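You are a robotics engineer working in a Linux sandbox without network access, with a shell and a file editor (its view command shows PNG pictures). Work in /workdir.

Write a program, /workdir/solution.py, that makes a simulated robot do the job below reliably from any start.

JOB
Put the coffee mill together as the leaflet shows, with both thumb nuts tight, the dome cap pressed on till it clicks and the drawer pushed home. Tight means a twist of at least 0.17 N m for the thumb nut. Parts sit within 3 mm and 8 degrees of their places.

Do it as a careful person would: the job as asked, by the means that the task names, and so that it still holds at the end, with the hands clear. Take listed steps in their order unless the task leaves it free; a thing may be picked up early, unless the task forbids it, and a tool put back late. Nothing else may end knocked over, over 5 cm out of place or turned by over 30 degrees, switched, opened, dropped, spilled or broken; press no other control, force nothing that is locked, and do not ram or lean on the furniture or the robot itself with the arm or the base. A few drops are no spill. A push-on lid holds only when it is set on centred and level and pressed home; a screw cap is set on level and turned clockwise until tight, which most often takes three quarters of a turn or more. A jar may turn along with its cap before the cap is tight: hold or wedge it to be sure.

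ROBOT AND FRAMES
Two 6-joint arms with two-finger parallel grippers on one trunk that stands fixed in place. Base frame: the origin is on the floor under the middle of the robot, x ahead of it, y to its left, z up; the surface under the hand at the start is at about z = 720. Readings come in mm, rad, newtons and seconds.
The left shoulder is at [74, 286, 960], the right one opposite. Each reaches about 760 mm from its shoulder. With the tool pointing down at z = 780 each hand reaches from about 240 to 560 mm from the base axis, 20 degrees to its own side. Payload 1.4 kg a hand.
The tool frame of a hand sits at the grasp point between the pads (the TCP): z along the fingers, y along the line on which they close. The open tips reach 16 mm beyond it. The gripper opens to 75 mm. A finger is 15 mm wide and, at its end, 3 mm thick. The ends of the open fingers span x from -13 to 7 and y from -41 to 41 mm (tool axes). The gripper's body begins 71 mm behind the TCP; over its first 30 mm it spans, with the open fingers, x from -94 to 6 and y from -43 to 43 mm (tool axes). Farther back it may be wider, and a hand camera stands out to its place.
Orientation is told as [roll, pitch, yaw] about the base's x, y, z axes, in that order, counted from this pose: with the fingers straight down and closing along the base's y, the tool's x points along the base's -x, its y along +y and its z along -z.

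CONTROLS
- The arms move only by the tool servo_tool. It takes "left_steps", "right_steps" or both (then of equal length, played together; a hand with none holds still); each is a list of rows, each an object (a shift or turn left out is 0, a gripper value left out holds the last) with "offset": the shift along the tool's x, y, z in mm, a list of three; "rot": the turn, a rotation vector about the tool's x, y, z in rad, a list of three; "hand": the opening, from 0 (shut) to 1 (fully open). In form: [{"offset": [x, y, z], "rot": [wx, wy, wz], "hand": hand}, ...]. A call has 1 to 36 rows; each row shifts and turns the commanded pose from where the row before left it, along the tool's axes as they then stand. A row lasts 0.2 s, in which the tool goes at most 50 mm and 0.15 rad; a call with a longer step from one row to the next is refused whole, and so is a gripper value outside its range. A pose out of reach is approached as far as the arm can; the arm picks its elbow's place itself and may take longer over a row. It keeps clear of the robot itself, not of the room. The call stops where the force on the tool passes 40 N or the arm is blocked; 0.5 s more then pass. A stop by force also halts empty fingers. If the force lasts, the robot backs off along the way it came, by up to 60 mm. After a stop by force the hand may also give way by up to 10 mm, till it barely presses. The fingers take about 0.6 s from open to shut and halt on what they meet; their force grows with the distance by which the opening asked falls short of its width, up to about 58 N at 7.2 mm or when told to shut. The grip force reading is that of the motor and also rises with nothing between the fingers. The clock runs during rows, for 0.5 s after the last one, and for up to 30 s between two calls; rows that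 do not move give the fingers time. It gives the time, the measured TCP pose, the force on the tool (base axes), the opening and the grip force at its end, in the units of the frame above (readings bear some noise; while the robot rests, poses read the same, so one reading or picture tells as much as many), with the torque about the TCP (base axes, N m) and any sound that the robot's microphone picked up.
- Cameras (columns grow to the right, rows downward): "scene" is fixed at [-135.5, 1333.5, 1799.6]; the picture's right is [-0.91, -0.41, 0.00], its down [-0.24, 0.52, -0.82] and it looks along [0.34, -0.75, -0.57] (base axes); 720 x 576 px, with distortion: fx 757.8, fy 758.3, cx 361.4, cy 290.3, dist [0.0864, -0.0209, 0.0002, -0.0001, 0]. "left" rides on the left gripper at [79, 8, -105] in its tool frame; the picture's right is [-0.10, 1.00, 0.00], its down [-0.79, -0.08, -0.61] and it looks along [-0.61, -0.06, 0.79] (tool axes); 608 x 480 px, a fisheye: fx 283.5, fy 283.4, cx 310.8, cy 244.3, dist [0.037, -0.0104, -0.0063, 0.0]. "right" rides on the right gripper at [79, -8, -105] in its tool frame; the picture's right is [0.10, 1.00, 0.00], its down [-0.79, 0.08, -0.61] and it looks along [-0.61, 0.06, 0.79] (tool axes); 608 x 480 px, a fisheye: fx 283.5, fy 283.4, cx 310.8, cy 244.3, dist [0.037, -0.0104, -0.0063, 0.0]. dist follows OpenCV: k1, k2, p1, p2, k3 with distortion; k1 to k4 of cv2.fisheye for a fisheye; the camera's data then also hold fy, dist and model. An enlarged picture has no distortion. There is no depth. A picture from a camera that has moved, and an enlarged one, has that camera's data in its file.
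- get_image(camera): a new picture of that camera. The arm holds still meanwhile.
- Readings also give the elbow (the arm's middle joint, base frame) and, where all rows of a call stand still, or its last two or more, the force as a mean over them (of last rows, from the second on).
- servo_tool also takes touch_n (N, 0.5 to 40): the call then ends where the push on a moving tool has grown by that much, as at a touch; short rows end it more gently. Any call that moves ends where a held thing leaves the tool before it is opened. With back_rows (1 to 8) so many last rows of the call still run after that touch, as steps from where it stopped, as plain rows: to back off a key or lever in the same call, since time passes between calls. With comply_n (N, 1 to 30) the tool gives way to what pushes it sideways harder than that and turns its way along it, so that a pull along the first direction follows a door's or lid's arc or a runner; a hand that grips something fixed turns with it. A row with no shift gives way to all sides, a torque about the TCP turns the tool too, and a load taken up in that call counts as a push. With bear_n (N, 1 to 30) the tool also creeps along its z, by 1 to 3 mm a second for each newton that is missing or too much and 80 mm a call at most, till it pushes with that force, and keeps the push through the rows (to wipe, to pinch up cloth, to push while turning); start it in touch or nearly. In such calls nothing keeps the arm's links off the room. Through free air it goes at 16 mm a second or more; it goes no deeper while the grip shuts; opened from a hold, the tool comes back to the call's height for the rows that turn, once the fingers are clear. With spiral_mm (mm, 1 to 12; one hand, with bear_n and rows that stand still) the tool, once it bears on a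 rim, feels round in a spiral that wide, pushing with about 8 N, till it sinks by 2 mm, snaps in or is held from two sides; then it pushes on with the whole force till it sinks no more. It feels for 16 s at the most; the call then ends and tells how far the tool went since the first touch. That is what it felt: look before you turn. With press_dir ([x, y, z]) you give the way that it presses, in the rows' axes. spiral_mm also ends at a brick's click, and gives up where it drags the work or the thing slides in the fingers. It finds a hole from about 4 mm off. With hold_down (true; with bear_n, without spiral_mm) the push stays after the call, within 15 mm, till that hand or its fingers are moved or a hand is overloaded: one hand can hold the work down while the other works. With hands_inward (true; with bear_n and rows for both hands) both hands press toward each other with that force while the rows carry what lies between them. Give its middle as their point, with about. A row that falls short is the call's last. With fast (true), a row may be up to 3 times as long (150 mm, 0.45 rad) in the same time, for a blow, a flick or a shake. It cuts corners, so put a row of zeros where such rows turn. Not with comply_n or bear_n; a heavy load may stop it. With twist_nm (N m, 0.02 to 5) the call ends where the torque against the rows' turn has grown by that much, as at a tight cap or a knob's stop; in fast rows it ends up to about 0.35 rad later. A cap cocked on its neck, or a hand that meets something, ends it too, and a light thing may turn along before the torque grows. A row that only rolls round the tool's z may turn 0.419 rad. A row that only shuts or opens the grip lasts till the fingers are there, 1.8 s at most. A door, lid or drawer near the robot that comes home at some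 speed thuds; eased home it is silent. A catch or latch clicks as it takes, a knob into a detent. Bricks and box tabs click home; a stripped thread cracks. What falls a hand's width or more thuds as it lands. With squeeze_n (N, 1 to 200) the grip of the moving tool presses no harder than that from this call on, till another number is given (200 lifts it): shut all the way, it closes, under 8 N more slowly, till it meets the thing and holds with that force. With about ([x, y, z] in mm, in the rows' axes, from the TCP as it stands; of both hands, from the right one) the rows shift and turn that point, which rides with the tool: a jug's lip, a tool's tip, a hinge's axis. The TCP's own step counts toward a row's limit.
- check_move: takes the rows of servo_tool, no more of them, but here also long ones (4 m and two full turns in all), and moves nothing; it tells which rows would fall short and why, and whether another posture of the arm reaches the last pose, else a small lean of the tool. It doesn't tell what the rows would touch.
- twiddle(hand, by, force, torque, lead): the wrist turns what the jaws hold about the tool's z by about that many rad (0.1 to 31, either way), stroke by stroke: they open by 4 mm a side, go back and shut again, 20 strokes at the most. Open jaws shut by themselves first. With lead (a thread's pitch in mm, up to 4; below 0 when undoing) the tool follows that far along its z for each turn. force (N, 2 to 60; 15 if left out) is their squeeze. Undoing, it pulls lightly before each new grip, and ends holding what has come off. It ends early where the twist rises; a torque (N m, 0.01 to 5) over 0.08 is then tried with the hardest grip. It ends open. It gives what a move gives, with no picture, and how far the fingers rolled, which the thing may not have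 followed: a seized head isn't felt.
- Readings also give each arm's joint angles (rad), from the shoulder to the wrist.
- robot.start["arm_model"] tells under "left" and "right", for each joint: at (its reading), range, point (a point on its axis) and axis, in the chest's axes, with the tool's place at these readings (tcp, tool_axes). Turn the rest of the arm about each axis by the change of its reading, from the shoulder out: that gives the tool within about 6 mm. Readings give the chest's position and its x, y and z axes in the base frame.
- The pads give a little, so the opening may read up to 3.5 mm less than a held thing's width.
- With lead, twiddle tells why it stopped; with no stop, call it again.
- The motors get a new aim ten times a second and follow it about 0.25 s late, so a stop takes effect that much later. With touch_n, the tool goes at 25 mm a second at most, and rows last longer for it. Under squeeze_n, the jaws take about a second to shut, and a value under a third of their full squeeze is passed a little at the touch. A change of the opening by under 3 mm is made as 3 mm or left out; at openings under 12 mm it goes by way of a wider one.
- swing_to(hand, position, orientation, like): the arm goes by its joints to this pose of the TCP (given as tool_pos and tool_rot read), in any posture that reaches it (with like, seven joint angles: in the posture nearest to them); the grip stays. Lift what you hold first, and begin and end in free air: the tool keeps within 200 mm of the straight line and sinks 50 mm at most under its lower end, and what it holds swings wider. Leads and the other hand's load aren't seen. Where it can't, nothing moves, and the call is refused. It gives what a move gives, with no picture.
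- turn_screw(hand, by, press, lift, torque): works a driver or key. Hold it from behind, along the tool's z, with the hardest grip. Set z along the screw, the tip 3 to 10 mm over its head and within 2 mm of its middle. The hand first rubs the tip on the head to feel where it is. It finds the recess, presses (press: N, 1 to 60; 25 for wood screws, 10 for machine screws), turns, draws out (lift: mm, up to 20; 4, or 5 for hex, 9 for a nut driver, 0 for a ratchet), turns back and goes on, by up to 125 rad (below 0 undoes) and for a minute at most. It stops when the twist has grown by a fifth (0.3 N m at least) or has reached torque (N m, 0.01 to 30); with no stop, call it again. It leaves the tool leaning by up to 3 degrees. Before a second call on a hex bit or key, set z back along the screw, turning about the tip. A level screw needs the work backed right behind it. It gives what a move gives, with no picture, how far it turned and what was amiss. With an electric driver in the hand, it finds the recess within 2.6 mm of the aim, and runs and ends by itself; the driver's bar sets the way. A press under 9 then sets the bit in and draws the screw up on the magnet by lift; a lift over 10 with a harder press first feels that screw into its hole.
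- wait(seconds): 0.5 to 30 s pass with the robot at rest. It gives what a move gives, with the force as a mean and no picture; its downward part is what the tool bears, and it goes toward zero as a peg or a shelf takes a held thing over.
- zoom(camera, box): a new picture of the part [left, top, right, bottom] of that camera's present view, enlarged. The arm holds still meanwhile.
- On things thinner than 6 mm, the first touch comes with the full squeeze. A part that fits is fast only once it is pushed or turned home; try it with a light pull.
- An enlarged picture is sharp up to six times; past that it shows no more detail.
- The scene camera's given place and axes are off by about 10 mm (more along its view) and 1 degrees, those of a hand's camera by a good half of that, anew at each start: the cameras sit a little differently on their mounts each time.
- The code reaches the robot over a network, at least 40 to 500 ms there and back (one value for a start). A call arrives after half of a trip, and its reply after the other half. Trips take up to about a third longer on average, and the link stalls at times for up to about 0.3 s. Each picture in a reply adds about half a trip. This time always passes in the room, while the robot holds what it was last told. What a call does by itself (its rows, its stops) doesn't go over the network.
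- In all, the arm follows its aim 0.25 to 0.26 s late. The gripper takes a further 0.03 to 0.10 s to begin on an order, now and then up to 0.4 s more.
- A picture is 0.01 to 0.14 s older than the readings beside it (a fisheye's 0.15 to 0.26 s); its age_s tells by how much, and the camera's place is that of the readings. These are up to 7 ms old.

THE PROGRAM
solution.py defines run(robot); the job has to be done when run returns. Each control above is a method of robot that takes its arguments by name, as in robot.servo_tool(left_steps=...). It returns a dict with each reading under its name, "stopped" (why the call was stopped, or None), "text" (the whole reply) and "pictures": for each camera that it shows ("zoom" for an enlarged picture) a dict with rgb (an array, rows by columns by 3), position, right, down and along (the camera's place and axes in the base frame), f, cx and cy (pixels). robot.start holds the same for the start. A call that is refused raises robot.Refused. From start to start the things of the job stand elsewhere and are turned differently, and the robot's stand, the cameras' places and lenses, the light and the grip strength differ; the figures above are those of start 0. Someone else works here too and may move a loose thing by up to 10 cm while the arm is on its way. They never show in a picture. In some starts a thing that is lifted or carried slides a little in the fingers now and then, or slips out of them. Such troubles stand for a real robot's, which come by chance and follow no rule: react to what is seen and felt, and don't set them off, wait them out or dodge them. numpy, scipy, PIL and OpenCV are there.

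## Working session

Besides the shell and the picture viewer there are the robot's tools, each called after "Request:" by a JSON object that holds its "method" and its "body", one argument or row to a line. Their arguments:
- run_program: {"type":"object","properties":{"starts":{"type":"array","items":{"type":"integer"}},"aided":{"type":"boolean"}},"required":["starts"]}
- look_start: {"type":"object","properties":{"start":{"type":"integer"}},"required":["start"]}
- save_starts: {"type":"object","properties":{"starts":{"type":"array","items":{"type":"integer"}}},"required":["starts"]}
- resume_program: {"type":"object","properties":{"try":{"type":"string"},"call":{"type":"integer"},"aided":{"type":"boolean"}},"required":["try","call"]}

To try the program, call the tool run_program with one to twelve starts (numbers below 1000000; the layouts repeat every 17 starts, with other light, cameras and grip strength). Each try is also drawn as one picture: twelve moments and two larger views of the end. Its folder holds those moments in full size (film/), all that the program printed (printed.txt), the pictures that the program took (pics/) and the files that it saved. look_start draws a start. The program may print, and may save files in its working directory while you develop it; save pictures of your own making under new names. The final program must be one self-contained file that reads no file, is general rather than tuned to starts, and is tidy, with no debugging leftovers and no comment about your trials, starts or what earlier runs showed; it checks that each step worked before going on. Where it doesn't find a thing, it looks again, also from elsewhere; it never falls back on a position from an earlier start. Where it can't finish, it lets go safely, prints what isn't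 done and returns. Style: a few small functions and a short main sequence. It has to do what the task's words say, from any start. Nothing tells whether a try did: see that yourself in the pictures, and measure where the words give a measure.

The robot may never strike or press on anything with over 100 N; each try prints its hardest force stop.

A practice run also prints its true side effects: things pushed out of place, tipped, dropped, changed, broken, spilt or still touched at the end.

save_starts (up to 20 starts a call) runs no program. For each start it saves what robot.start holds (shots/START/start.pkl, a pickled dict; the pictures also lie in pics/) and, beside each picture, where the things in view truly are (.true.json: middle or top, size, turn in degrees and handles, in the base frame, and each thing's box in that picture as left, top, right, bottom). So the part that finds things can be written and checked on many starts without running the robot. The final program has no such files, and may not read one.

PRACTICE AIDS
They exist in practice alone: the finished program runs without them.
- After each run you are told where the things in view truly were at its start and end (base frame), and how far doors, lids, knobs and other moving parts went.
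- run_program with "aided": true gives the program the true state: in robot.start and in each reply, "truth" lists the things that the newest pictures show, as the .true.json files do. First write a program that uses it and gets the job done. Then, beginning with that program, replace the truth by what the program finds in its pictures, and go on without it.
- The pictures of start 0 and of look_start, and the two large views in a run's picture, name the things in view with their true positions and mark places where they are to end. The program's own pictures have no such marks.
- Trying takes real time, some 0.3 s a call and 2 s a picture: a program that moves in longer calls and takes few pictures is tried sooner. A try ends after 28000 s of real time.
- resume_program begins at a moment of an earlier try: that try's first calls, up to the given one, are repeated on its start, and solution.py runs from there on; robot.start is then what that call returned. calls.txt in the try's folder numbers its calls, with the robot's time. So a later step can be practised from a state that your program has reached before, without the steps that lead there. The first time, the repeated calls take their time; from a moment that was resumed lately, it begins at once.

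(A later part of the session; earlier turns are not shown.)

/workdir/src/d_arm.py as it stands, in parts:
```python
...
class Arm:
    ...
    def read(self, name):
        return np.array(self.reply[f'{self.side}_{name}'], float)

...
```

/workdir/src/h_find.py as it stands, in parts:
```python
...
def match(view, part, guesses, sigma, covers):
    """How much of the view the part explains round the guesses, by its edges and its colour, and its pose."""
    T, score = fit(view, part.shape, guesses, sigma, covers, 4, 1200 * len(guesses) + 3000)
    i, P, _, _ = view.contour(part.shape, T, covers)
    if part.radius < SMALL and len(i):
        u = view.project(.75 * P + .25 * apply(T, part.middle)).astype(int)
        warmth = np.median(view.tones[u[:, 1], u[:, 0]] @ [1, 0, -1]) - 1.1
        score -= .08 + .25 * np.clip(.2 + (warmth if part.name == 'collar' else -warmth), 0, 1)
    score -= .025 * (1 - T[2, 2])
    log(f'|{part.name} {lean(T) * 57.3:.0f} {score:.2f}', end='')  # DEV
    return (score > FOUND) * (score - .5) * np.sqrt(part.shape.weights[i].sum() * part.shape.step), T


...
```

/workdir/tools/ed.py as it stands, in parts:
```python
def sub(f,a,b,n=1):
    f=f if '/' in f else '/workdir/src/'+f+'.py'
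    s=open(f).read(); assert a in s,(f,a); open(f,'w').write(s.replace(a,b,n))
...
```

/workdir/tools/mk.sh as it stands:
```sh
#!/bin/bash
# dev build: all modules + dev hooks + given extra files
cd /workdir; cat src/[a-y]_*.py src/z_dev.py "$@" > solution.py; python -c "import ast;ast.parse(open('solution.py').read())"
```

```bash
cd /workdir && cat src/j_steps.py src/k_job.py src/z_dev.py; cat /tmp/m.py; cat tools/ed.py
```

```text
# ---------------------------------------------------------------- putting parts in from above

def tool_for(shop, arm, height):
    """The tool pose that has the held part at that height over its seat."""
    part = shop.held(arm)
    return part.goal(shop, height) @ inv(part.local)


def line_up(shop, arm, target, within=.9):
    """Looks and corrects until the tool is at target(), a pose that depends on what is seen."""
    for k in range(4):
        shop.see_mill(arm)
        error = diff(arm.pose(), target())
        log('   line up', error * DEG)  # DEV
        if length(error[:2]) < within and abs(error[2]) < 3 and length(error[3:]) < .025 or k == 3:
            return
        arm.settle(target(), .7 * within, height=2.5)


def feel_round(shop, arm, width):
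    """Presses lightly and rubs the part to and fro over the way in, along the arm, while it sweeps across."""
    part = shop.held(arm)
    T, centre = tool_for(shop, arm, part.miss(shop)[2]), part.pose[:3, 3]
    along = unit((centre - arm.errors[6:9]) * [1, 1, 0])
    phase = circle(36)[1:]
    rub = np.sin(6 * phase) * (3 + .3 * width) * np.minimum(1, phase[::-1] / 1.2)
    shifts = np.outer(rub, along) + np.outer(np.sin(phase) * width, np.cross(Z, along))
    arm.force = (part.weight - 2) * Z
    arm.go(T)
    arm.go(*(pose(shift) @ turned(T, part.twist * np.sin(3 * a), centre) for shift, a in zip(shifts, phase)), T)
    arm.trim(LEVEL)


def descend(shop, arm, goal):
    """Lowers the held part toward the height goal over its seat, in small steps at first. Gives whether it got there."""
    part = shop.held(arm)
    arm.force = part.weight * Z
    aim = start = height = part.miss(shop)[2]
    while height > goal + (1 if goal <= part.entry else 3):
        if height - aim > 7:
            return False
        aim = max(aim - (4 if start - height < 12 else 9), min(aim - 3, goal))
        arm.go(tool_for(shop, arm, aim), step=2.5)
        log('   sink', part.miss(shop) * DEG, arm.read('wrist_force'))  # DEV
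        if part.miss(shop)[2] < height - 1.5:
            arm.trim(LEVEL)
        height = part.miss(shop)[2]
    return True


def sink(shop, arm, goal):
    """Works the held part down to the height goal over its seat. Gives whether it got there."""
    part, widths = shop.held(arm), [2, 3, 5, 7]
    while not descend(shop, arm, goal):
        if len(widths) < 4 or part.miss(shop)[2] < goal + 4:
            shop.see_mill(arm)
            shop.see_held(arm)
        log('   stuck', part.miss(shop) * DEG)  # DEV
        if part.miss(shop)[2] < goal + 2:
            break
        if not widths:
            return False
        feel_round(shop, arm, widths.pop(0))
        log('   felt', part.miss(shop) * DEG, arm.read('wrist_force'), 'bias', arm.bias[:3])  # DEV
    return True


def lower_in(shop, arm):
    """Brings the held part over its seat, lines it up and lowers it in."""
    part = shop.held(arm)
    shop.travel(arm, tool_for(shop, arm, part.halts[0] + 8))
    for _ in range(3):
        shop.see_mill(arm)
        shop.see_held(arm)
        arm.settle(tool_for(shop, arm, part.halts[0]), 1, height=2.5)
        for height, goal in zip(part.halts, [*part.halts[1:], part.entry]):
            if height < 80:
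                line_up(shop, arm, lambda: tool_for(shop, arm, height))
            if not sink(shop, arm, goal):
                break
        else:
            return
        arm.force = part.weight * Z
        arm.go(lifted(arm.pose(), 12), tool_for(shop, arm, part.halts[0] + 12), step=5)
    raise Trouble(f'the {part.name} does not go in')


def press_on(shop, arm):
    """Presses the held cap straight down, harder and harder, till it clicks."""
    cap = shop.held(arm)
    checkpoint(shop, 'cap_on')  # DEV
    for force in range(5, 41, 5):
        arm.force = -force * Z
        stopped = arm.play([tool_for(shop, arm, cap.miss(shop)[2])] * 3)
        log('   press', force, cap.miss(shop) * DEG, arm.read('wrist_force'))  # DEV
        if stopped or 'click' in arm.reply['text']:
            break


# ---------------------------------------------------------------- the drawer

def slide_in(shop, arm):
    """Enters the drawer corner first, straightens it and slides it in as far as the fingers allow."""
    part = shop.held(arm)

    def target(x, y, z, yaw):
        swing = pose(92 * X) @ spin(Z, yaw) @ spin(Y, np.interp(x, [-80, -65], [.04, .01])) @ pose(-92 * X)
        return shop.mill.pose() @ pose([x, y, z]) @ part.seat @ swing @ inv(part.local)

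    shop.travel(arm, target(-116, 0, 25, 0))
    shop.see_mill(arm)
    shop.see_held(arm)
    arm.settle(target(-120, 3, 7, .11), 1.5)
    arm.go(target(-104, 3, 7, .11))
    line_up(shop, arm, lambda: target(-104, 3, 5, .11), 1.2)
    arm.bias[2] = 0
    for x, y, yaw in (-104, 3, .11), (-96, 3, .11), (-90, 3, .11), (-90, -3, .11), (-82, -2, .055), (-74, -1, 0), (-66, 0, 0), (-58, 0, 0), (-50, 0, 0):
        T = target(x, y, -5, yaw)
        for k in range(3):
            arm.go(T, step=4)
            if length(diff(T, arm.pose())[:2]) < 1.5:
                break
            arm.trim(LEVEL)
        log('   slide', x, k, part.miss(shop) * DEG, arm.read('wrist_force'))  # DEV
        if length(diff(T, arm.pose())[:2]) > 6:
            break
    shop.see_mill(arm)
    if not part.is_in(shop):
        arm.relax()
        arm.go(pose([-25, 0, 0]) @ arm.pose(), target(-120, 0, 10, 0), step=5)
        raise Trouble('the drawer does not go in')


def push_home(shop, drawer):
    """Pushes on the drawer's knob with the side of a shut finger, in short steps."""
    def pusher(arm, out):
        knob = np.array([out - 26.3, 0, 22.8])
        return (shop.mill.pose() @ drawer.seat @ pose(knob) @ spin(Y, -.25) @ tool((0, 0, 0), -arm.sign * np.pi / 2, .3)
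                @ pose([5, -5.1 * arm.sign, -2]))

    if drawer.miss(shop)[0] > -1.2:
        return
    start, terrain = drawer.miss(shop)[0] - 22, shop.terrain(drawer)
    arm = min(shop.arms, key=lambda a: effort(a, terrain, pusher(a, start)[None], 0, pusher(a, 0)[None])[0])
    shop.travel(arm, pusher(arm, start), 0)
    out, stalls = np.inf, 0
    while stalls < 5:
        shop.see_mill(arm)
        if not shop.see(arm, drawer):
            raise Moved(drawer)
        sagging = drawer.miss(shop)[0] < min(out + 1, -25)
        stalls, out = stalls + (drawer.miss(shop)[0] < out + 1), drawer.miss(shop)[0]
        log('   drawer out', drawer.miss(shop) * DEG, arm.read('wrist_force'))  # DEV
        if out > -1.2:
            break
        if sagging:
            arm.bias = np.zeros(6)
            arm.settle(lifted(pusher(arm, out - 6), -7), 2)
            arm.go(lifted(pusher(arm, out + 6), -7), step=4)
        arm.settle(lifted(pusher(arm, min(out + 20, 3.5)), 2 * sagging), 2, 4)
        finger = (inv(shop.mill.pose()) @ (arm.pose() - pusher(arm, 0)))[0, 3]
        drawer.pose = pose(shop.mill.pose()[:3, 0] * np.clip(finger - out, 0, -out)) @ drawer.pose
    arm.bias = np.zeros(6)
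    arm.go(pusher(arm, out - 22))
    if out < -2.5:
        raise Trouble('the drawer sticks')


# ---------------------------------------------------------------- the nuts

NUT_OPEN, NUT_HELD = 38, 20.5


def widest_stroke(shop, nut):
    """The arm, the grasp and the range of headings that turn the nut farthest in one stroke."""
    terrain, headings, strokes = shop.terrain(nut), np.radians(np.arange(-180, 181, 5)), []
    for arm in shop.arms:
        for tilt in np.radians(np.arange(0, 61, 6)):
            grasp = tool((0, 0, 9), 0., tilt) @ pose(-np.array(pad_spots(tilt, 10)[2]))
            T = shop.mill.pose() @ pose(nut.seat[:3, 3] + 2 * Z) @ spin(Z, headings) @ grasp
            free = (effort(arm, terrain, T, NUT_OPEN, T) < 8) & (arm.room(T)[:, 2] > .25)
            for run in np.split(np.arange(len(free)), np.flatnonzero(np.diff(free)) + 1):
                if free[run[0]]:
                    strokes.append((min(len(run), 30) - 3 * tilt, arm, grasp, headings[run[0]], headings[run[-1]]))
    return max(strokes, key=lambda stroke: stroke[0])[1:]


def tighten(shop, nut):
    arm, grasp, low, high = widest_stroke(shop, nut)
    log('stroke', arm.side, 'tilt', 180 - lean(grasp) * 57.3, low * 57.3, high * 57.3)  # DEV
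    headings = np.linspace(high, low, 2 + int((high - low) / .13))

    def at(angles):
        return pose(nut.pose[:3, 3], shop.mill.pose()[:3, :3]) @ spin(Z, angles) @ grasp

    def look():
        shop.see_mill(arm)
        if not shop.see(arm, nut):
            raise Moved(nut)
        log('   h', nut.miss(shop) * DEG)

    shop.travel(arm, lifted(at(high), 22), NUT_OPEN)
    look()
    tight = 0
    for k in range(70):
        if k % 6 == 0 or missed:
            if k and missed:
                arm.bias = arm.bias * LEVEL
                arm.settle(lifted(at(high), 15), 1.5, height=4)
            else:
                arm.settle(at(high), 1.5, 3)
            look()
            arm.settle(at(high), 1.2, 3)
        else:
            arm.settle(at(high), 2.2, 2, height=2.5)
        before = diff(arm.pose(), at(high))[:3]
        arm.force = -1.5 * Z
        stopped = arm.play(at(np.r_[high, headings]), NUT_HELD)
        twist, missed = arm.read('wrist_torque')[2], arm.gap() < NUT_HELD + .8
        log(k, before, 'gap', arm.gap(), 'off', diff(arm.pose(), at(low)) * DEG, 'M', twist, 'F', arm.read('wrist_force'), 'grip', arm.read('finger_force'))
        tight += twist > .2 and nut.miss(shop)[2] < 2.5
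        if tight >= 2:
            break
        arm.force = 0 * Z
        if arm.lost:
            arm.grip(NUT_OPEN)
            arm.settle(lifted(arm.pose(), 20), 5)
            arm.resync()
            missed = True
        else:
            arm.play(at(headings[::-1]), NUT_OPEN)
            arm.trim(.5 * EVERY)
            if not missed:
                nut.pose = lifted(nut.pose, -min(max(0, nut.miss(shop)[2]), 1.1 * (high - low) / 2 / np.pi))
    arm.relax()
    arm.grip(NUT_OPEN)
    checkpoint(shop, f'snug{DEV["calls"]}')
    for squeeze in (40, FIRM):
        arm.go(*at(headings[::-1][:len(headings) // 2 + 2]), step=20)
        mid = headings[::-1][len(headings) // 2 + 1]
        arm.settle(at(mid), 1.5, 3)
        arm.grip(0, squeeze)
        log('   final', squeeze, arm.gap(), arm.read('finger_force'), arm.read('wrist_torque')[2])
        for a in np.arange(1, 7) * .035:
            arm.go(at(mid - a))
            log('     ', a * 57.3, diff(arm.pose(), at(mid)) * DEG, arm.read('wrist_torque')[2])
            if arm.read('wrist_torque')[2] > (.35 if squeeze == 40 else .55):
                break
        arm.relax()
        arm.grip(NUT_OPEN)
    arm.settle(lifted(arm.pose(), 30), 5)
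    look()


# ---------------------------------------------------------------- the job

SIGHTS = [((-200, 200, 190), -.3, .2), ((-150, 130, 120), -1., 0.), ((-170, 20, 100), .3, .1),
          ((-60, 200, 130), -1.2, .3), ((-30, 20, 70), -.5, .7)]
TRIES = 9


def calibrate(shop, arm):
    """Learns how the camera sits on the hand and, from several views of the bench, how the arm errs."""
    camera_known = False
    for k, (place, yaw, tilt) in enumerate(3 * SIGHTS):
        place = np.multiply(place, [1, arm.sign, 1]) + (k >= len(SIGHTS)) * RNG.uniform([-40, -40, 0], 40)
        shop.travel(arm, drawn_in(arm, tool(place, yaw * arm.sign, tilt)))
        camera_known = camera_known or arm.calibrate_camera()
        if camera_known and arm.find_bench() and len(arm.sightings) == len(SIGHTS):
            log(arm.side, k, arm.lens[:3, 3], arm.errors[:6] * 57, arm.errors[6:9], arm.errors[9:] * 57)  # DEV
            return
    raise Trouble('the case is nowhere to be seen')


def prepare(shop):
    for arm in shop.arms:
        calibrate(shop, arm)
    checkpoint(shop, 'cal')  # DEV
    for k, centre in enumerate(LOOKOUTS):
        if k < 3 or len(shop.known()) < len(shop.parts):
            scan(shop, centre, 0)
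    checkpoint(shop, 'found')  # DEV


def empty_hand(shop, arm):
    """Sets down what the hand still holds, or notes that it is gone."""
    part = shop.held(arm)
    if arm.force.any() or arm.applied[:3].any():
        arm.relax()
    if part is not None and arm.gap() < 1.5:
        part.forget()
    elif part is not None:
        arm.force = part.weight * Z
        if length(part.miss(shop)[:3]) < 115:
            arm.settle(pose(shop.mill.pose()[:3, :3] @ part.way_out()) @ arm.pose(), 6)
        slid = [lifted(arm.pose() @ spin(Y, a) @ part.local, -d) for d in np.arange(0, part.radius, 10) for a in (0, -.3, .3, -.6, .6)]
        T, score = fit(arm.look(part.centre(), 2 * part.radius), part.shape, slid, ABOUT, shop.covers(arm, part), 6, 800 * len(slid))
        log('   slid', score, diff(T, part.pose) * DEG)  # DEV
        part.pose = T if score > SEEN else lifted(part.pose, -part.radius / 2)
        plan = Planner(shop, part).lay_down(arm)
        set_down(shop, arm, plan.place if np.isfinite(plan.cost) else grounded(part, part.pose))
    elif arm.gap() > 1.5 and arm.read('finger_force') > 5:
        arm.grip(arm.gap() + SLACK)


def move(shop, part, plan):
    """Carries the part into the mill, or to the place on the bench that the plan names."""
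    if not np.isfinite(plan.cost):
        raise Moved(part)
    G = part.grasps[plan.grasp]  # DEV
    log('PLAN', part.name, plan.arm.side, 'cost', plan.cost, 'G', G[:3, 3], 'tilt', 180 - lean(G) * 57.3, 'w', part.widths[plan.grasp], 'place', None if plan.place is None else plan.place[:3, 3])  # DEV
    pick(shop, part, plan)
    if plan.place is not None:
        return set_down(shop, plan.arm, plan.place)
    part.seat = plan.seat
    checkpoint(shop, f'{part.name}_held')  # DEV
    part.put_in(shop, plan.arm)
    release(shop, plan.arm, 45 if isinstance(part, Drawer) else 28)
    shop.see_mill(plan.arm)
    if not shop.see(plan.arm, part):
        raise Moved(part)
    log('  miss', part.miss(shop) * DEG)  # DEV
    checkpoint(shop, f'{part.name}_in')  # DEV


def advance(shop, part):
    """Takes the next step that the part needs. Gives whether it is done."""
    for arm in shop.arms:
        empty_hand(shop, arm)
    if shop.mill.lost:
        search_mill(shop, part, RNG.uniform(-.6, .6))
    if part.local is None:
        find(shop, part)
    elif part.is_in(shop):
        part.finish(shop)
        return True
    elif blockers := in_the_way(shop, part):
        move(shop, blockers[0], Planner(shop, blockers[0]).detour())
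    else:
        move(shop, part, Planner(shop, part).best())
    return False


def mount(shop, part):
    for _ in range(TRIES):
        try:
            if advance(shop, part):
                part.hand_to(shop.mill)
                checkpoint(shop, f'{shop.parts.index(part)}{part.name}')  # DEV
                return True
        except Trouble as trouble:
            print(f'Trying again: {trouble}.')
            if isinstance(trouble, Moved):
                trouble.part.forget()
    return False


def run(robot):
    shop = Workshop(robot)
    prepare(shop)
    for part in shop.parts:
        if part.carrier is not shop.mill and not mount(shop, part):
            break
    for arm in shop.arms:
        empty_hand(shop, arm)
        shop.park(arm)
    missing = [part.name for part in shop.parts if part.carrier is not shop.mill]
    print(f'Not done: {", ".join(missing)}.' if missing else 'The coffee mill is put together.')


# ================================================================ DEV ONLY
import pickle, time, os, builtins
np.set_printoptions(precision=1, suppress=True, linewidth=170)
DEG = np.array([1, 1, 1, 57.3, 57.3, 57.3])
DEV = dict(calls=0, n=0, truth={}, pics=0)
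_logf = open('log.txt', 'w')
def log(*a, **k):
    builtins.print(*[round(float(x), 2) if isinstance(x, (float, np.floating)) else x for x in a], **k, file=_logf, flush=True)
_call = Arm.call
def call(self, name, **k):
    r = _call(self, name, **k); DEV['calls'] += 1; DEV['t'] = r.get('t', DEV.get('t')); DEV['pics'] += name in ('get_image', 'zoom')
    for t in r.get('truth', []):
        if 'yaw' in t: DEV['truth'].setdefault(t['name'], []).append(t)
    if name not in ('get_image', 'zoom') and (r['stopped'] or 'heard' in r['text']):
        txt = ' | '.join(l for l in r['text'].split('\n') if l and not l.startswith(('left_', 'right_', 'chest', 't:', 'truth', 'stops so')) and 'joints allow' not in l and 'allow a turn' not in l)
        log(f"   #{DEV['calls']} {self.side} {name} F{self.read('wrist_force')} M{np.round(self.read('wrist_torque'),2).tolist()} gap {self.gap()} :: {txt[:200]}")
    return r
Arm.call = call
def draw(view, items, others=()):
    im = np.ascontiguousarray(view.rgb.copy())
    for shape, T in items:
        for u in view.contour(shape, T, others)[2]:
            cv2.circle(im, tuple(np.round(u * 16).astype(int)), 14, (0, 255, 0), -1, cv2.LINE_AA, 4)
    return im
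def slim(view):
    return dict(png=cv2.imencode('.png', view.rgb)[1], place=view.place, f=view.focus, cx=view.centre[0], cy=view.centre[1], dist=view.fisheye, model='fisheye' if view.fisheye is not None else None)
def note(view, shape, T, others, tag, score, before, shop=None):
    DEV['n'] += 1; n = DEV['n']
    cv2.imwrite(f"d{n:03d}_{tag}.jpg", draw(view, [(shape, T)], others)[..., ::-1])
    if DEV.get('keep', True) and (tag != 'mill' or score < .65):
        pickle.dump(dict(tag=tag, view=slim(view), T=T, before=before, others=[([g.astype(np.float32) for g in s.solids], P) for s, P in others if length(P[:3, 3] - T[:3, 3]) < 170]), open(f"o{n:03d}_{tag}.pkl", 'wb'))
    if shop is None: log(f' d{n} {tag} {score:.2f}', diff(T, before) * DEG)
    else:
        C = inv(shop.mill.pose()) @ T
        log(f' d{n} {tag} {score:.2f} at', C[:3, 3], f'lean {lean(T)*57.3:.0f} yaw {heading(C)*57.3:.0f} moved', diff(T, before) * DEG)
def checkpoint(shop, name):
    car = lambda c: None if c is None else 'mill' if c is shop.mill else shop.arms.index(c)
    d = dict(mill={k: v for k, v in shop.mill.__dict__.items() if k != 'shape'}, shop={k: v for k, v in shop.__dict__.items() if k not in ('arms', 'parts', 'mill')},
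             arms=[{k: ({a: b for a, b in v.items() if a != 'pictures'} if k == 'reply' else v) for k, v in a.__dict__.items() if k not in ('robot', 'fisheye')} for a in shop.arms],
             parts=[dict(local=p.local, seat=p.seat, evidence=p.evidence, last_seen=p.last_seen, width=p.width, carrier=car(p.carrier)) for p in shop.parts], lens=[slim(a.fisheye) for a in shop.arms])
    pickle.dump((d, DEV['calls']), open(f'cp_{name}.pkl', 'wb')); log('CHECKPOINT', name, DEV['calls'], 'pics', DEV['pics'], 't', DEV.get('t'), 'cpu', time.process_time())
def restore(robot, path):
    d, DEV['calls'] = pickle.load(open(path, 'rb'))
    class Fake: start = pickle.load(open('/workdir/shots/0/start.pkl', 'rb'))
    shop = Workshop(Fake); shop.__dict__.update(d['shop']); shop.mill.__dict__.update(d['mill'])
    for a, v, l in zip(shop.arms, d['arms'], d['lens']):
        a.__dict__.update(v); a.robot = robot; a.fisheye = View(dict(l, rgb=cv2.imdecode(l['png'], 1)), l['place'])
        if robot: old = a.raw(); a.reply.update(robot.start); log('restore', a.side, diff(a.raw(), old) * DEG)
    for p, v in zip(shop.parts, d['parts']):
        p.__dict__.update(v); c = v['carrier']; p.carrier = None if c is None else shop.mill if c == 'mill' else shop.arms[c]
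    return shop
_run, _make, RESUME = run, prepare, None
def print(*a): log('PRINT', *a); builtins.print(*a)
def prepare(shop):
    if RESUME: shop.__dict__.update(restore(shop.arms[0].robot, RESUME).__dict__)
    else: _make(shop)
def run(robot):
    import traceback; t0 = time.time()
    try: (main if 'main' in globals() else _run)(robot)
    except Exception: log(traceback.format_exc()[-900:]); print('CRASH', traceback.format_exc().strip().split('\n')[-1])
    pickle.dump(DEV['truth'], open('truth.pkl', 'wb'))
    log('END wall', time.time() - t0, 'calls', DEV['calls'], 'pics', DEV['pics'], 't', DEV.get('t'), 'cpu', time.process_time())
def note_scan(shop, arm, view, m):
    DEV['n'] += 1; n = DEV['n']; im = view.rgb.copy(); im[m] = (255, 0, 255)
    for *c, r in blobs(view, m):
        u = view.project(np.c_[np.array(c) + r * np.c_[np.cos(circle(24)), np.sin(circle(24))], np.full(24, -75)]); cv2.polylines(im, [u.astype(np.int32)], True, (0, 255, 0))
    cv2.imwrite(f'd{n:03d}_scan.jpg', im[..., ::-1]); log(f' d{n} scan', arm.side, arm.pose()[:3, 3], 't', DEV.get('t'), 'cpu', time.process_time())
    pickle.dump(dict(view=slim(view), hand=arm.pose()), open(f's{n:03d}_scan.pkl', 'wb'))
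def note_found(shop, arm, view, spot, radius, best):
    DEV['n'] += 1; n = DEV['n']; ev, part, T = best; err = ''
    cv2.imwrite(f'd{n:03d}_spot.jpg', draw(view, [(part.shape, T)] if part else [], shop.covers(arm, part))[..., ::-1])
    pickle.dump(dict(view=slim(view), hand=arm.pose(), spot=spot, radius=radius, known=[(k, p.pose) for k, p in enumerate(shop.parts) if p.local is not None and p is not part], found=part and part.name, T=T), open(f's{n:03d}_spot.pkl', 'wb'))
    tr = DEV['truth']
    if part and 'coffee mill case' in tr:
        case = np.array([*tr['coffee mill case'][0]['centre'][:2], 805.]); c = apply(T, part.middle)
        t = min(((np.array(t['centre']) - case, t['tilt'], nm) for nm, l in tr.items() for t in l[-8:] if nm.split()[-1] == part.name), key=lambda e: length(e[0] - c), default=None)
        if t: err = f'ERR {length(t[0] - c):.0f} lean {lean(T) * 57.3:.0f} true {t[1]:.0f}'
    log(f'\n d{n} spot', spot[:2], f'r {radius:.0f} ->', part and part.name, err, 'cpu', time.process_time())

def sub(f,a,b,n=1):
    f=f if '/' in f else '/workdir/src/'+f+'.py'
    s=open(f).read(); assert a in s,(f,a); open(f,'w').write(s.replace(a,b,n))
def between_(f,a,b,new):
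    """replace from the start of a up to (not including) b"""
    f=f if '/' in f else '/workdir/src/'+f+'.py'
    s=open(f).read(); i=s.index(a); j=len(s) if b is None else s.index(b,i+1); open(f,'w').write(s[:i]+new+s[j:])
```

```bash
cd /workdir && python - <<'E'
exec(open('tools/ed.py').read())
sub('h_find',"score -= .025 * (1 - T[2, 2])","score -= .02 * (1 - T[2, 2]) ** 2")
E
: > /tmp/m.py; tools/mk.sh /tmp/m.py
```

```text
(no output)
```

Request:
{"method": "run_program", "body": {
  "starts": [5,7,14,6,0,2,3,8],
  "aided": true
}}

```text
start 5: the program ran to its end; ended at 1868 s after 1028 calls; force stops 0; side effects: none; picture: runs/028_start5/film.png
truly, at the start (base frame, mm): brass bush middle [389.0, -94.0, 725.0], turned -6.0 degrees; ring burr middle [646.0, -291.0, 746.0], turned -40.0 degrees; burr spindle middle [575.0, -205.0, 777.0], turned -174.0 degrees; bean hopper middle [515.0, 98.0, 758.0], turned -90.0 degrees; notched collar middle [484.0, -349.0, 736.0], turned -157.0 degrees; mill crank middle [468.0, -266.0, 747.0], turned -90.0 degrees; grounds drawer middle [513.0, 284.0, 754.0], turned -42.0 degrees; thumb nut middle [514.0, -168.0, 739.0], turned -40.0 degrees; thumb nut middle [405.0, -257.0, 727.0], turned -135.0 degrees; dome cap middle [404.0, -325.0, 728.0], turned -156.0 degrees; coffee mill case middle [585.0, -65.0, 777.0], turned -90.0 degrees; mill board middle [550.0, -65.0, 726.0], turned -90.0 degrees
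truly, at the end (base frame, mm): ring burr middle [665.0, -44.0, 802.0], turned -45.0 degrees; burr spindle middle [672.0, -44.0, 843.0], turned 141.0 degrees; bean hopper middle [670.0, -44.0, 832.0], turned -134.0 degrees; notched collar middle [486.0, -350.0, 736.0], turned -157.0 degrees; mill crank middle [470.0, -267.0, 747.0], turned -90.0 degrees; grounds drawer middle [646.0, -31.0, 764.0], turned -135.0 degrees; thumb nut middle [668.0, 33.0, 816.0], turned -156.0 degrees; thumb nut middle [668.0, -120.0, 816.0], turned 121.0 degrees; dome cap middle [404.0, -325.0, 728.0], turned -156.0 degrees
Trying again: the case is not where it was.
Trying again: the nut is not where it was.
Trying again: the case is not where it was.
Trying again: the nut is not where it was.
Trying again: the case is not where it was.
Trying again: the nut is not where it was.
Not done: nut, collar, crank, cap.

start 7: the program ran to its end; ended at 3080 s after 1830 calls; force stops 0; side effects: none; picture: runs/028_start7/film.png
truly, at the start (base frame, mm): brass bush middle [320.0, 27.0, 725.0], turned 24.0 degrees; ring burr middle [563.0, -377.0, 744.0], turned -57.0 degrees; burr spindle middle [484.0, -203.0, 777.0], turned 127.0 degrees; bean hopper middle [465.0, 148.0, 758.0], turned -90.0 degrees; notched collar middle [427.0, -428.0, 724.0], turned 172.0 degrees; mill crank middle [402.0, -218.0, 747.0], turned -141.0 degrees; grounds drawer middle [483.0, 325.0, 754.0], turned -54.0 degrees; thumb nut middle [483.0, -131.0, 739.0], turned -105.0 degrees; thumb nut middle [550.0, -186.0, 739.0], turned 99.0 degrees; dome cap middle [567.0, -265.0, 740.0], turned -122.0 degrees; coffee mill case middle [535.0, -15.0, 777.0], turned -90.0 degrees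; mill board middle [500.0, -15.0, 726.0], turned -90.0 degrees
truly, at the end (base frame, mm): ring burr middle [536.0, -36.0, 802.0], turned 13.0 degrees; burr spindle middle [537.0, -36.0, 843.0], turned 43.0 degrees; bean hopper middle [536.0, -36.0, 832.0], turned -77.0 degrees; notched collar middle [537.0, -37.0, 864.0], turned 128.0 degrees; mill crank middle [563.0, -65.0, 881.0], turned -47.0 degrees; grounds drawer middle [518.0, -40.0, 762.0], turned -77.0 degrees; thumb nut middle [473.0, 5.0, 816.0], turned 148.0 degrees; thumb nut middle [602.0, -76.0, 816.0], turned 90.0 degrees; dome cap middle [537.0, -37.0, 889.0], turned -33.0 degrees; teal gym shorts middle [608.0, -524.0, 753.0], its own corners (two of the hem, then the upper outer ends) [[563.0, -514.0, 721.0], [572.0, -644.0, 721.0], [677.0, -642.0, 726.0], [702.0, -494.0, 722.0]], the middle of its top edge [629.0, -600.0, 721.0], 18% lying open
Trying again: the case is not where it was.
Trying again: the nut is not where it was.
The coffee mill is put together.

start 14: the program ran to its end; ended at 2063 s after 1055 calls; force stops 0; side effects: none; picture: runs/028_start14/film.png
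truly, at the start (base frame, mm): brass bush middle [451.0, -59.0, 737.0], turned 77.0 degrees; ring burr middle [608.0, -274.0, 746.0], turned 164.0 degrees; burr spindle middle [502.0, -172.0, 777.0], turned 20.0 degrees; bean hopper middle [515.0, 198.0, 758.0], turned -90.0 degrees; notched collar middle [368.0, -348.0, 724.0], turned -55.0 degrees; mill crank middle [395.0, -232.0, 735.0], turned 45.0 degrees; grounds drawer middle [446.0, 419.0, 751.0], turned 44.0 degrees; thumb nut middle [425.0, -115.0, 727.0], turned -80.0 degrees; thumb nut middle [614.0, -160.0, 739.0], turned -123.0 degrees; dome cap middle [569.0, -179.0, 740.0], turned -41.0 degrees; mill board middle [550.0, 35.0, 726.0], turned -90.0 degrees; coffee mill case middle [585.0, 35.0, 777.0], turned -90.0 degrees
truly, at the end (base frame, mm): burr spindle middle [587.0, 35.0, 843.0], turned -36.0 degrees; bean hopper middle [587.0, 35.0, 832.0], turned -89.0 degrees; notched collar middle [588.0, 35.0, 864.0], turned -87.0 degrees; mill crank middle [564.0, 3.0, 881.0], turned -126.0 degrees; grounds drawer middle [568.0, 34.0, 762.0], turned -90.0 degrees; thumb nut middle [533.0, 89.0, 816.0], turned 174.0 degrees; thumb nut middle [641.0, -19.0, 816.0], turned -147.0 degrees; dome cap middle [587.0, 34.0, 890.0], turned 50.0 degrees; teal gym shorts middle [659.0, -474.0, 754.0], its own corners (two of the hem, then the upper outer ends) [[613.0, -464.0, 721.0], [622.0, -593.0, 721.0], [726.0, -593.0, 725.0], [752.0, -444.0, 722.0]], the middle of its top edge [679.0, -550.0, 721.0], 18% lying open
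Trying again: the case is not where it was.
Trying again: the case is not where it was.
Trying again: the case is not where it was.
Trying again: the hand was stopped on its way.
The coffee mill is put together.

start 6: the program ran to its end; ended at 1807 s after 1091 calls; force stops 0; side effects: none; picture: runs/028_start6/film.png
truly, at the start (base frame, mm): brass bush middle [337.0, 61.0, 725.0], turned 132.0 degrees; ring burr middle [569.0, -314.0, 746.0], turned 98.0 degrees; burr spindle middle [491.0, -73.0, 777.0], turned 116.0 degrees; bean hopper middle [465.0, 198.0, 758.0], turned -90.0 degrees; notched collar middle [314.0, -256.0, 724.0], turned 124.0 degrees; mill crank middle [498.0, -242.0, 747.0], turned -15.0 degrees; grounds drawer middle [476.0, 403.0, 752.0], turned -170.0 degrees; thumb nut middle [326.0, -188.0, 727.0], turned -69.0 degrees; thumb nut middle [518.0, -150.0, 739.0], turned -16.0 degrees; dome cap middle [574.0, -155.0, 740.0], turned -107.0 degrees; coffee mill case middle [535.0, 35.0, 777.0], turned -90.0 degrees; mill board middle [500.0, 35.0, 726.0], turned -90.0 degrees; teal gym shorts middle [609.0, -474.0, 754.0], its own corners (two of the hem, then the upper outer ends) [[563.0, -464.0, 721.0], [572.0, -593.0, 721.0], [676.0, -593.0, 725.0], [702.0, -444.0, 722.0]], the middle of its top edge [629.0, -550.0, 721.0], 18% lying open
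truly, at the end (base frame, mm): ring burr middle [558.0, 35.0, 802.0], turned 91.0 degrees; burr spindle middle [559.0, 36.0, 843.0], turned 87.0 degrees; bean hopper middle [558.0, 37.0, 832.0], turned -89.0 degrees; notched collar middle [558.0, 37.0, 863.0], turned -179.0 degrees; mill crank middle [438.0, 58.0, 744.0], turned -57.0 degrees; grounds drawer middle [539.0, 36.0, 762.0], turned -89.0 degrees; thumb nut middle [504.0, 88.0, 816.0], turned -129.0 degrees; thumb nut middle [614.0, -17.0, 816.0], turned -85.0 degrees; dome cap middle [442.0, 97.0, 740.0], turned -29.0 degrees; teal gym shorts middle [609.0, -474.0, 753.0], its own corners (two of the hem, then the upper outer ends) [[563.0, -464.0, 721.0], [572.0, -593.0, 721.0], [676.0, -593.0, 725.0], [702.0, -444.0, 722.0]], the middle of its top edge [629.0, -550.0, 721.0], 18% lying open
Trying again: the case is not where it was.
Trying again: the nut lies otherwise than it seemed.
Trying again: the cap is not where it was.
Trying again: the cap is not where it was.
Trying again: the cap is not where it was.
Trying again: the cap is not where it was.
Not done: cap.

start 0: the program ran to its end; ended at 2875 s after 1824 calls; force stops 0; side effects: none; picture: runs/028_start0/film.png
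truly, at the start (base frame, mm): brass bush middle [350.0, -19.0, 725.0], turned 41.0 degrees; ring burr middle [621.0, -308.0, 743.0], turned -40.0 degrees; burr spindle middle [305.0, -208.0, 737.0], turned -100.0 degrees; bean hopper middle [421.0, 147.0, 758.0], turned -101.0 degrees; notched collar middle [422.0, -378.0, 732.0], turned -152.0 degrees; mill crank middle [316.0, -240.0, 735.0], turned -77.0 degrees; grounds drawer middle [402.0, 364.0, 751.0], turned 22.0 degrees; thumb nut middle [543.0, -114.0, 739.0], turned -180.0 degrees; thumb nut middle [517.0, -252.0, 739.0], turned 61.0 degrees; dome cap middle [572.0, -164.0, 740.0], turned -60.0 degrees; coffee mill case middle [535.0, -15.0, 777.0], turned -90.0 degrees; mill board middle [500.0, -15.0, 726.0], turned -90.0 degrees
truly, at the end (base frame, mm): ring burr middle [541.0, -22.0, 802.0], turned 5.0 degrees; burr spindle middle [540.0, -21.0, 843.0], turned -82.0 degrees; bean hopper middle [539.0, -21.0, 832.0], turned -86.0 degrees; notched collar middle [540.0, -22.0, 864.0], turned -86.0 degrees; mill crank middle [545.0, -60.0, 881.0], turned -82.0 degrees; grounds drawer middle [521.0, -24.0, 762.0], turned -85.0 degrees; thumb nut middle [482.0, 28.0, 816.0], turned 116.0 degrees; thumb nut middle [598.0, -71.0, 816.0], turned 4.0 degrees; dome cap middle [540.0, -22.0, 889.0], turned -25.0 degrees; teal gym shorts middle [609.0, -524.0, 754.0], its own corners (two of the hem, then the upper outer ends) [[563.0, -514.0, 721.0], [572.0, -643.0, 721.0], [676.0, -643.0, 725.0], [702.0, -494.0, 722.0]], the middle of its top edge [629.0, -600.0, 721.0], 18% lying open
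Trying again: the drawer does not go in.
Trying again: the spindle is not where it was.
Trying again: the spindle is not where it was.
Trying again: the nut is not where it was.
Trying again: the crank is not where it was.
The coffee mill is put together.

start 2: the program ran to its end; ended at 1289 s after 699 calls; force stops 0; side effects: cm case tipped; picture: runs/028_start2/film.png
truly, at the start (base frame, mm): brass bush middle [434.0, -24.0, 737.0], turned -85.0 degrees; ring burr middle [475.0, -334.0, 742.0], turned -175.0 degrees; burr spindle middle [531.0, -160.0, 777.0], turned -127.0 degrees; bean hopper middle [465.0, 198.0, 758.0], turned -90.0 degrees; notched collar middle [388.0, -323.0, 733.0], turned 50.0 degrees; mill crank middle [439.0, -195.0, 747.0], turned 64.0 degrees; grounds drawer middle [513.0, 393.0, 754.0], turned 160.0 degrees; thumb nut middle [379.0, -173.0, 729.0], turned 170.0 degrees; thumb nut middle [545.0, -99.0, 739.0], turned 42.0 degrees; dome cap middle [547.0, -214.0, 740.0], turned -117.0 degrees; coffee mill case middle [535.0, 35.0, 777.0], turned -90.0 degrees; mill board middle [500.0, 35.0, 726.0], turned -90.0 degrees; teal gym shorts middle [609.0, -474.0, 754.0], its own corners (two of the hem, then the upper outer ends) [[563.0, -464.0, 721.0], [572.0, -593.0, 721.0], [676.0, -593.0, 725.0], [702.0, -444.0, 722.0]], the middle of its top edge [629.0, -550.0, 721.0], 18% lying open
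truly, at the end (base frame, mm): ring burr middle [547.0, 94.0, 798.0], turned 143.0 degrees; burr spindle middle [510.0, 117.0, 799.0], turned -123.0 degrees; bean hopper middle [522.0, 110.0, 799.0], turned -127.0 degrees; notched collar middle [388.0, -323.0, 733.0], turned 49.0 degrees; mill crank middle [440.0, -194.0, 747.0], turned 65.0 degrees; grounds drawer middle [568.0, 55.0, 798.0], turned 133.0 degrees; thumb nut middle [506.0, 55.0, 745.0], turned -122.0 degrees; thumb nut middle [564.0, 146.0, 853.0], turned 58.0 degrees; dome cap middle [548.0, -214.0, 740.0], turned -117.0 degrees; teal gym shorts middle [609.0, -474.0, 754.0], its own corners (two of the hem, then the upper outer ends) [[563.0, -464.0, 721.0], [572.0, -593.0, 721.0], [676.0, -593.0, 725.0], [702.0, -444.0, 722.0]], the middle of its top edge [629.0, -550.0, 721.0], 18% lying open
Trying again: the case is not where it was.
Trying again: the case is not where it was.
Trying again: the case is not where it was.
Trying again: the case is not where it was.
Trying again: the case is not where it was.
Trying again: the case is not where it was.
Trying again: the case is not where it was.
Trying again: the case is not where it was.
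Not done: nut, collar, crank, cap.

start 3: the program ran to its end; ended at 1927 s after 1017 calls; force stops 3, the hardest at 44 N; side effects: none; picture: runs/028_start3/film.png
truly, at the start (base frame, mm): brass bush middle [441.0, -89.0, 737.0], turned -54.0 degrees; ring burr middle [570.0, -383.0, 742.0], turned -18.0 degrees; burr spindle middle [550.0, -149.0, 777.0], turned -99.0 degrees; bean hopper middle [515.0, 148.0, 758.0], turned -90.0 degrees; notched collar middle [460.0, -446.0, 724.0], turned -7.0 degrees; mill crank middle [422.0, -237.0, 732.0], turned -87.0 degrees; grounds drawer middle [467.0, 376.0, 749.0], turned 155.0 degrees; thumb nut middle [500.0, -271.0, 739.0], turned 4.0 degrees; thumb nut middle [386.0, -191.0, 727.0], turned -59.0 degrees; dome cap middle [479.0, -198.0, 740.0], turned 102.0 degrees; mill board middle [550.0, -15.0, 726.0], turned -90.0 degrees; coffee mill case middle [585.0, -15.0, 777.0], turned -90.0 degrees
truly, at the end (base frame, mm): burr spindle middle [671.0, 13.0, 843.0], turned -139.0 degrees; bean hopper middle [670.0, 13.0, 832.0], turned -139.0 degrees; notched collar middle [460.0, -446.0, 724.0], turned -7.0 degrees; mill crank middle [422.0, -237.0, 732.0], turned -88.0 degrees; grounds drawer middle [647.0, 28.0, 765.0], turned -139.0 degrees; thumb nut middle [673.0, 89.0, 815.0], turned -94.0 degrees; thumb nut middle [661.0, -63.0, 817.0], turned -47.0 degrees; dome cap middle [482.0, -199.0, 740.0], turned 102.0 degrees; teal gym shorts middle [659.0, -524.0, 754.0], its own corners (two of the hem, then the upper outer ends) [[613.0, -514.0, 721.0], [622.0, -643.0, 721.0], [726.0, -643.0, 725.0], [752.0, -494.0, 722.0]], the middle of its top edge [679.0, -600.0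, 721.0], 18% lying open
Trying again: the case is not where it was.
Trying again: the nut is not where it was.
Trying again: the case is not where it was.
Trying again: the nut is not where it was.
Trying again: the case is not where it was.
Trying again: the nut is not where it was.
Not done: nut, collar, crank, cap.

start 8: the program ran to its end; ended at 394 s after 162 calls; force stops 0; side effects: none; picture: runs/028_start8/film.png
truly, at the start (base frame, mm): brass bush middle [424.0, -104.0, 728.0], turned 86.0 degrees; ring burr middle [643.0, -355.0, 746.0], turned 12.0 degrees; burr spindle middle [615.0, -203.0, 777.0], turned -79.0 degrees; bean hopper middle [515.0, 98.0, 758.0], turned -90.0 degrees; notched collar middle [366.0, -411.0, 724.0], turned -132.0 degrees; mill crank middle [378.0, -285.0, 735.0], turned -105.0 degrees; grounds drawer middle [421.0, 264.0, 752.0], turned 118.0 degrees; thumb nut middle [465.0, -239.0, 739.0], turned -17.0 degrees; thumb nut middle [560.0, -200.0, 739.0], turned -135.0 degrees; dome cap middle [477.0, -312.0, 740.0], turned -82.0 degrees; coffee mill case middle [585.0, -65.0, 777.0], turned -90.0 degrees; mill board middle [550.0, -65.0, 726.0], turned -90.0 degrees
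truly, at the end (base frame, mm): brass bush middle [424.0, -104.0, 728.0], turned 86.0 degrees; ring burr middle [643.0, -355.0, 746.0], turned 12.0 degrees; burr spindle middle [615.0, -203.0, 777.0], turned -79.0 degrees; bean hopper middle [515.0, 98.0, 758.0], turned -90.0 degrees; notched collar middle [366.0, -411.0, 724.0], turned -132.0 degrees; mill crank middle [378.0, -285.0, 735.0], turned -105.0 degrees; grounds drawer middle [566.0, -66.0, 762.0], turned -90.0 degrees; thumb nut middle [465.0, -239.0, 739.0], turned -17.0 degrees; thumb nut middle [560.0, -200.0, 739.0], turned -135.0 degrees; dome cap middle [477.0, -312.0, 740.0], turned -82.0 degrees; teal gym shorts middle [659.0, -574.0, 754.0], its own corners (two of the hem, then the upper outer ends) [[613.0, -564.0, 721.0], [622.0, -693.0, 721.0], [726.0, -693.0, 725.0], [752.0, -544.0, 722.0]], the middle of its top edge [679.0, -650.0, 721.0], 18% lying open
Trying again: the bush is not where it was.
Trying again: the bush is not where it was.
Trying again: the bush is not where it was.
Trying again: the bush is not where it was.
Trying again: the bush is not where it was.
Not done: bush, burr, spindle, hopper, nut, nut, collar, crank, cap.
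```

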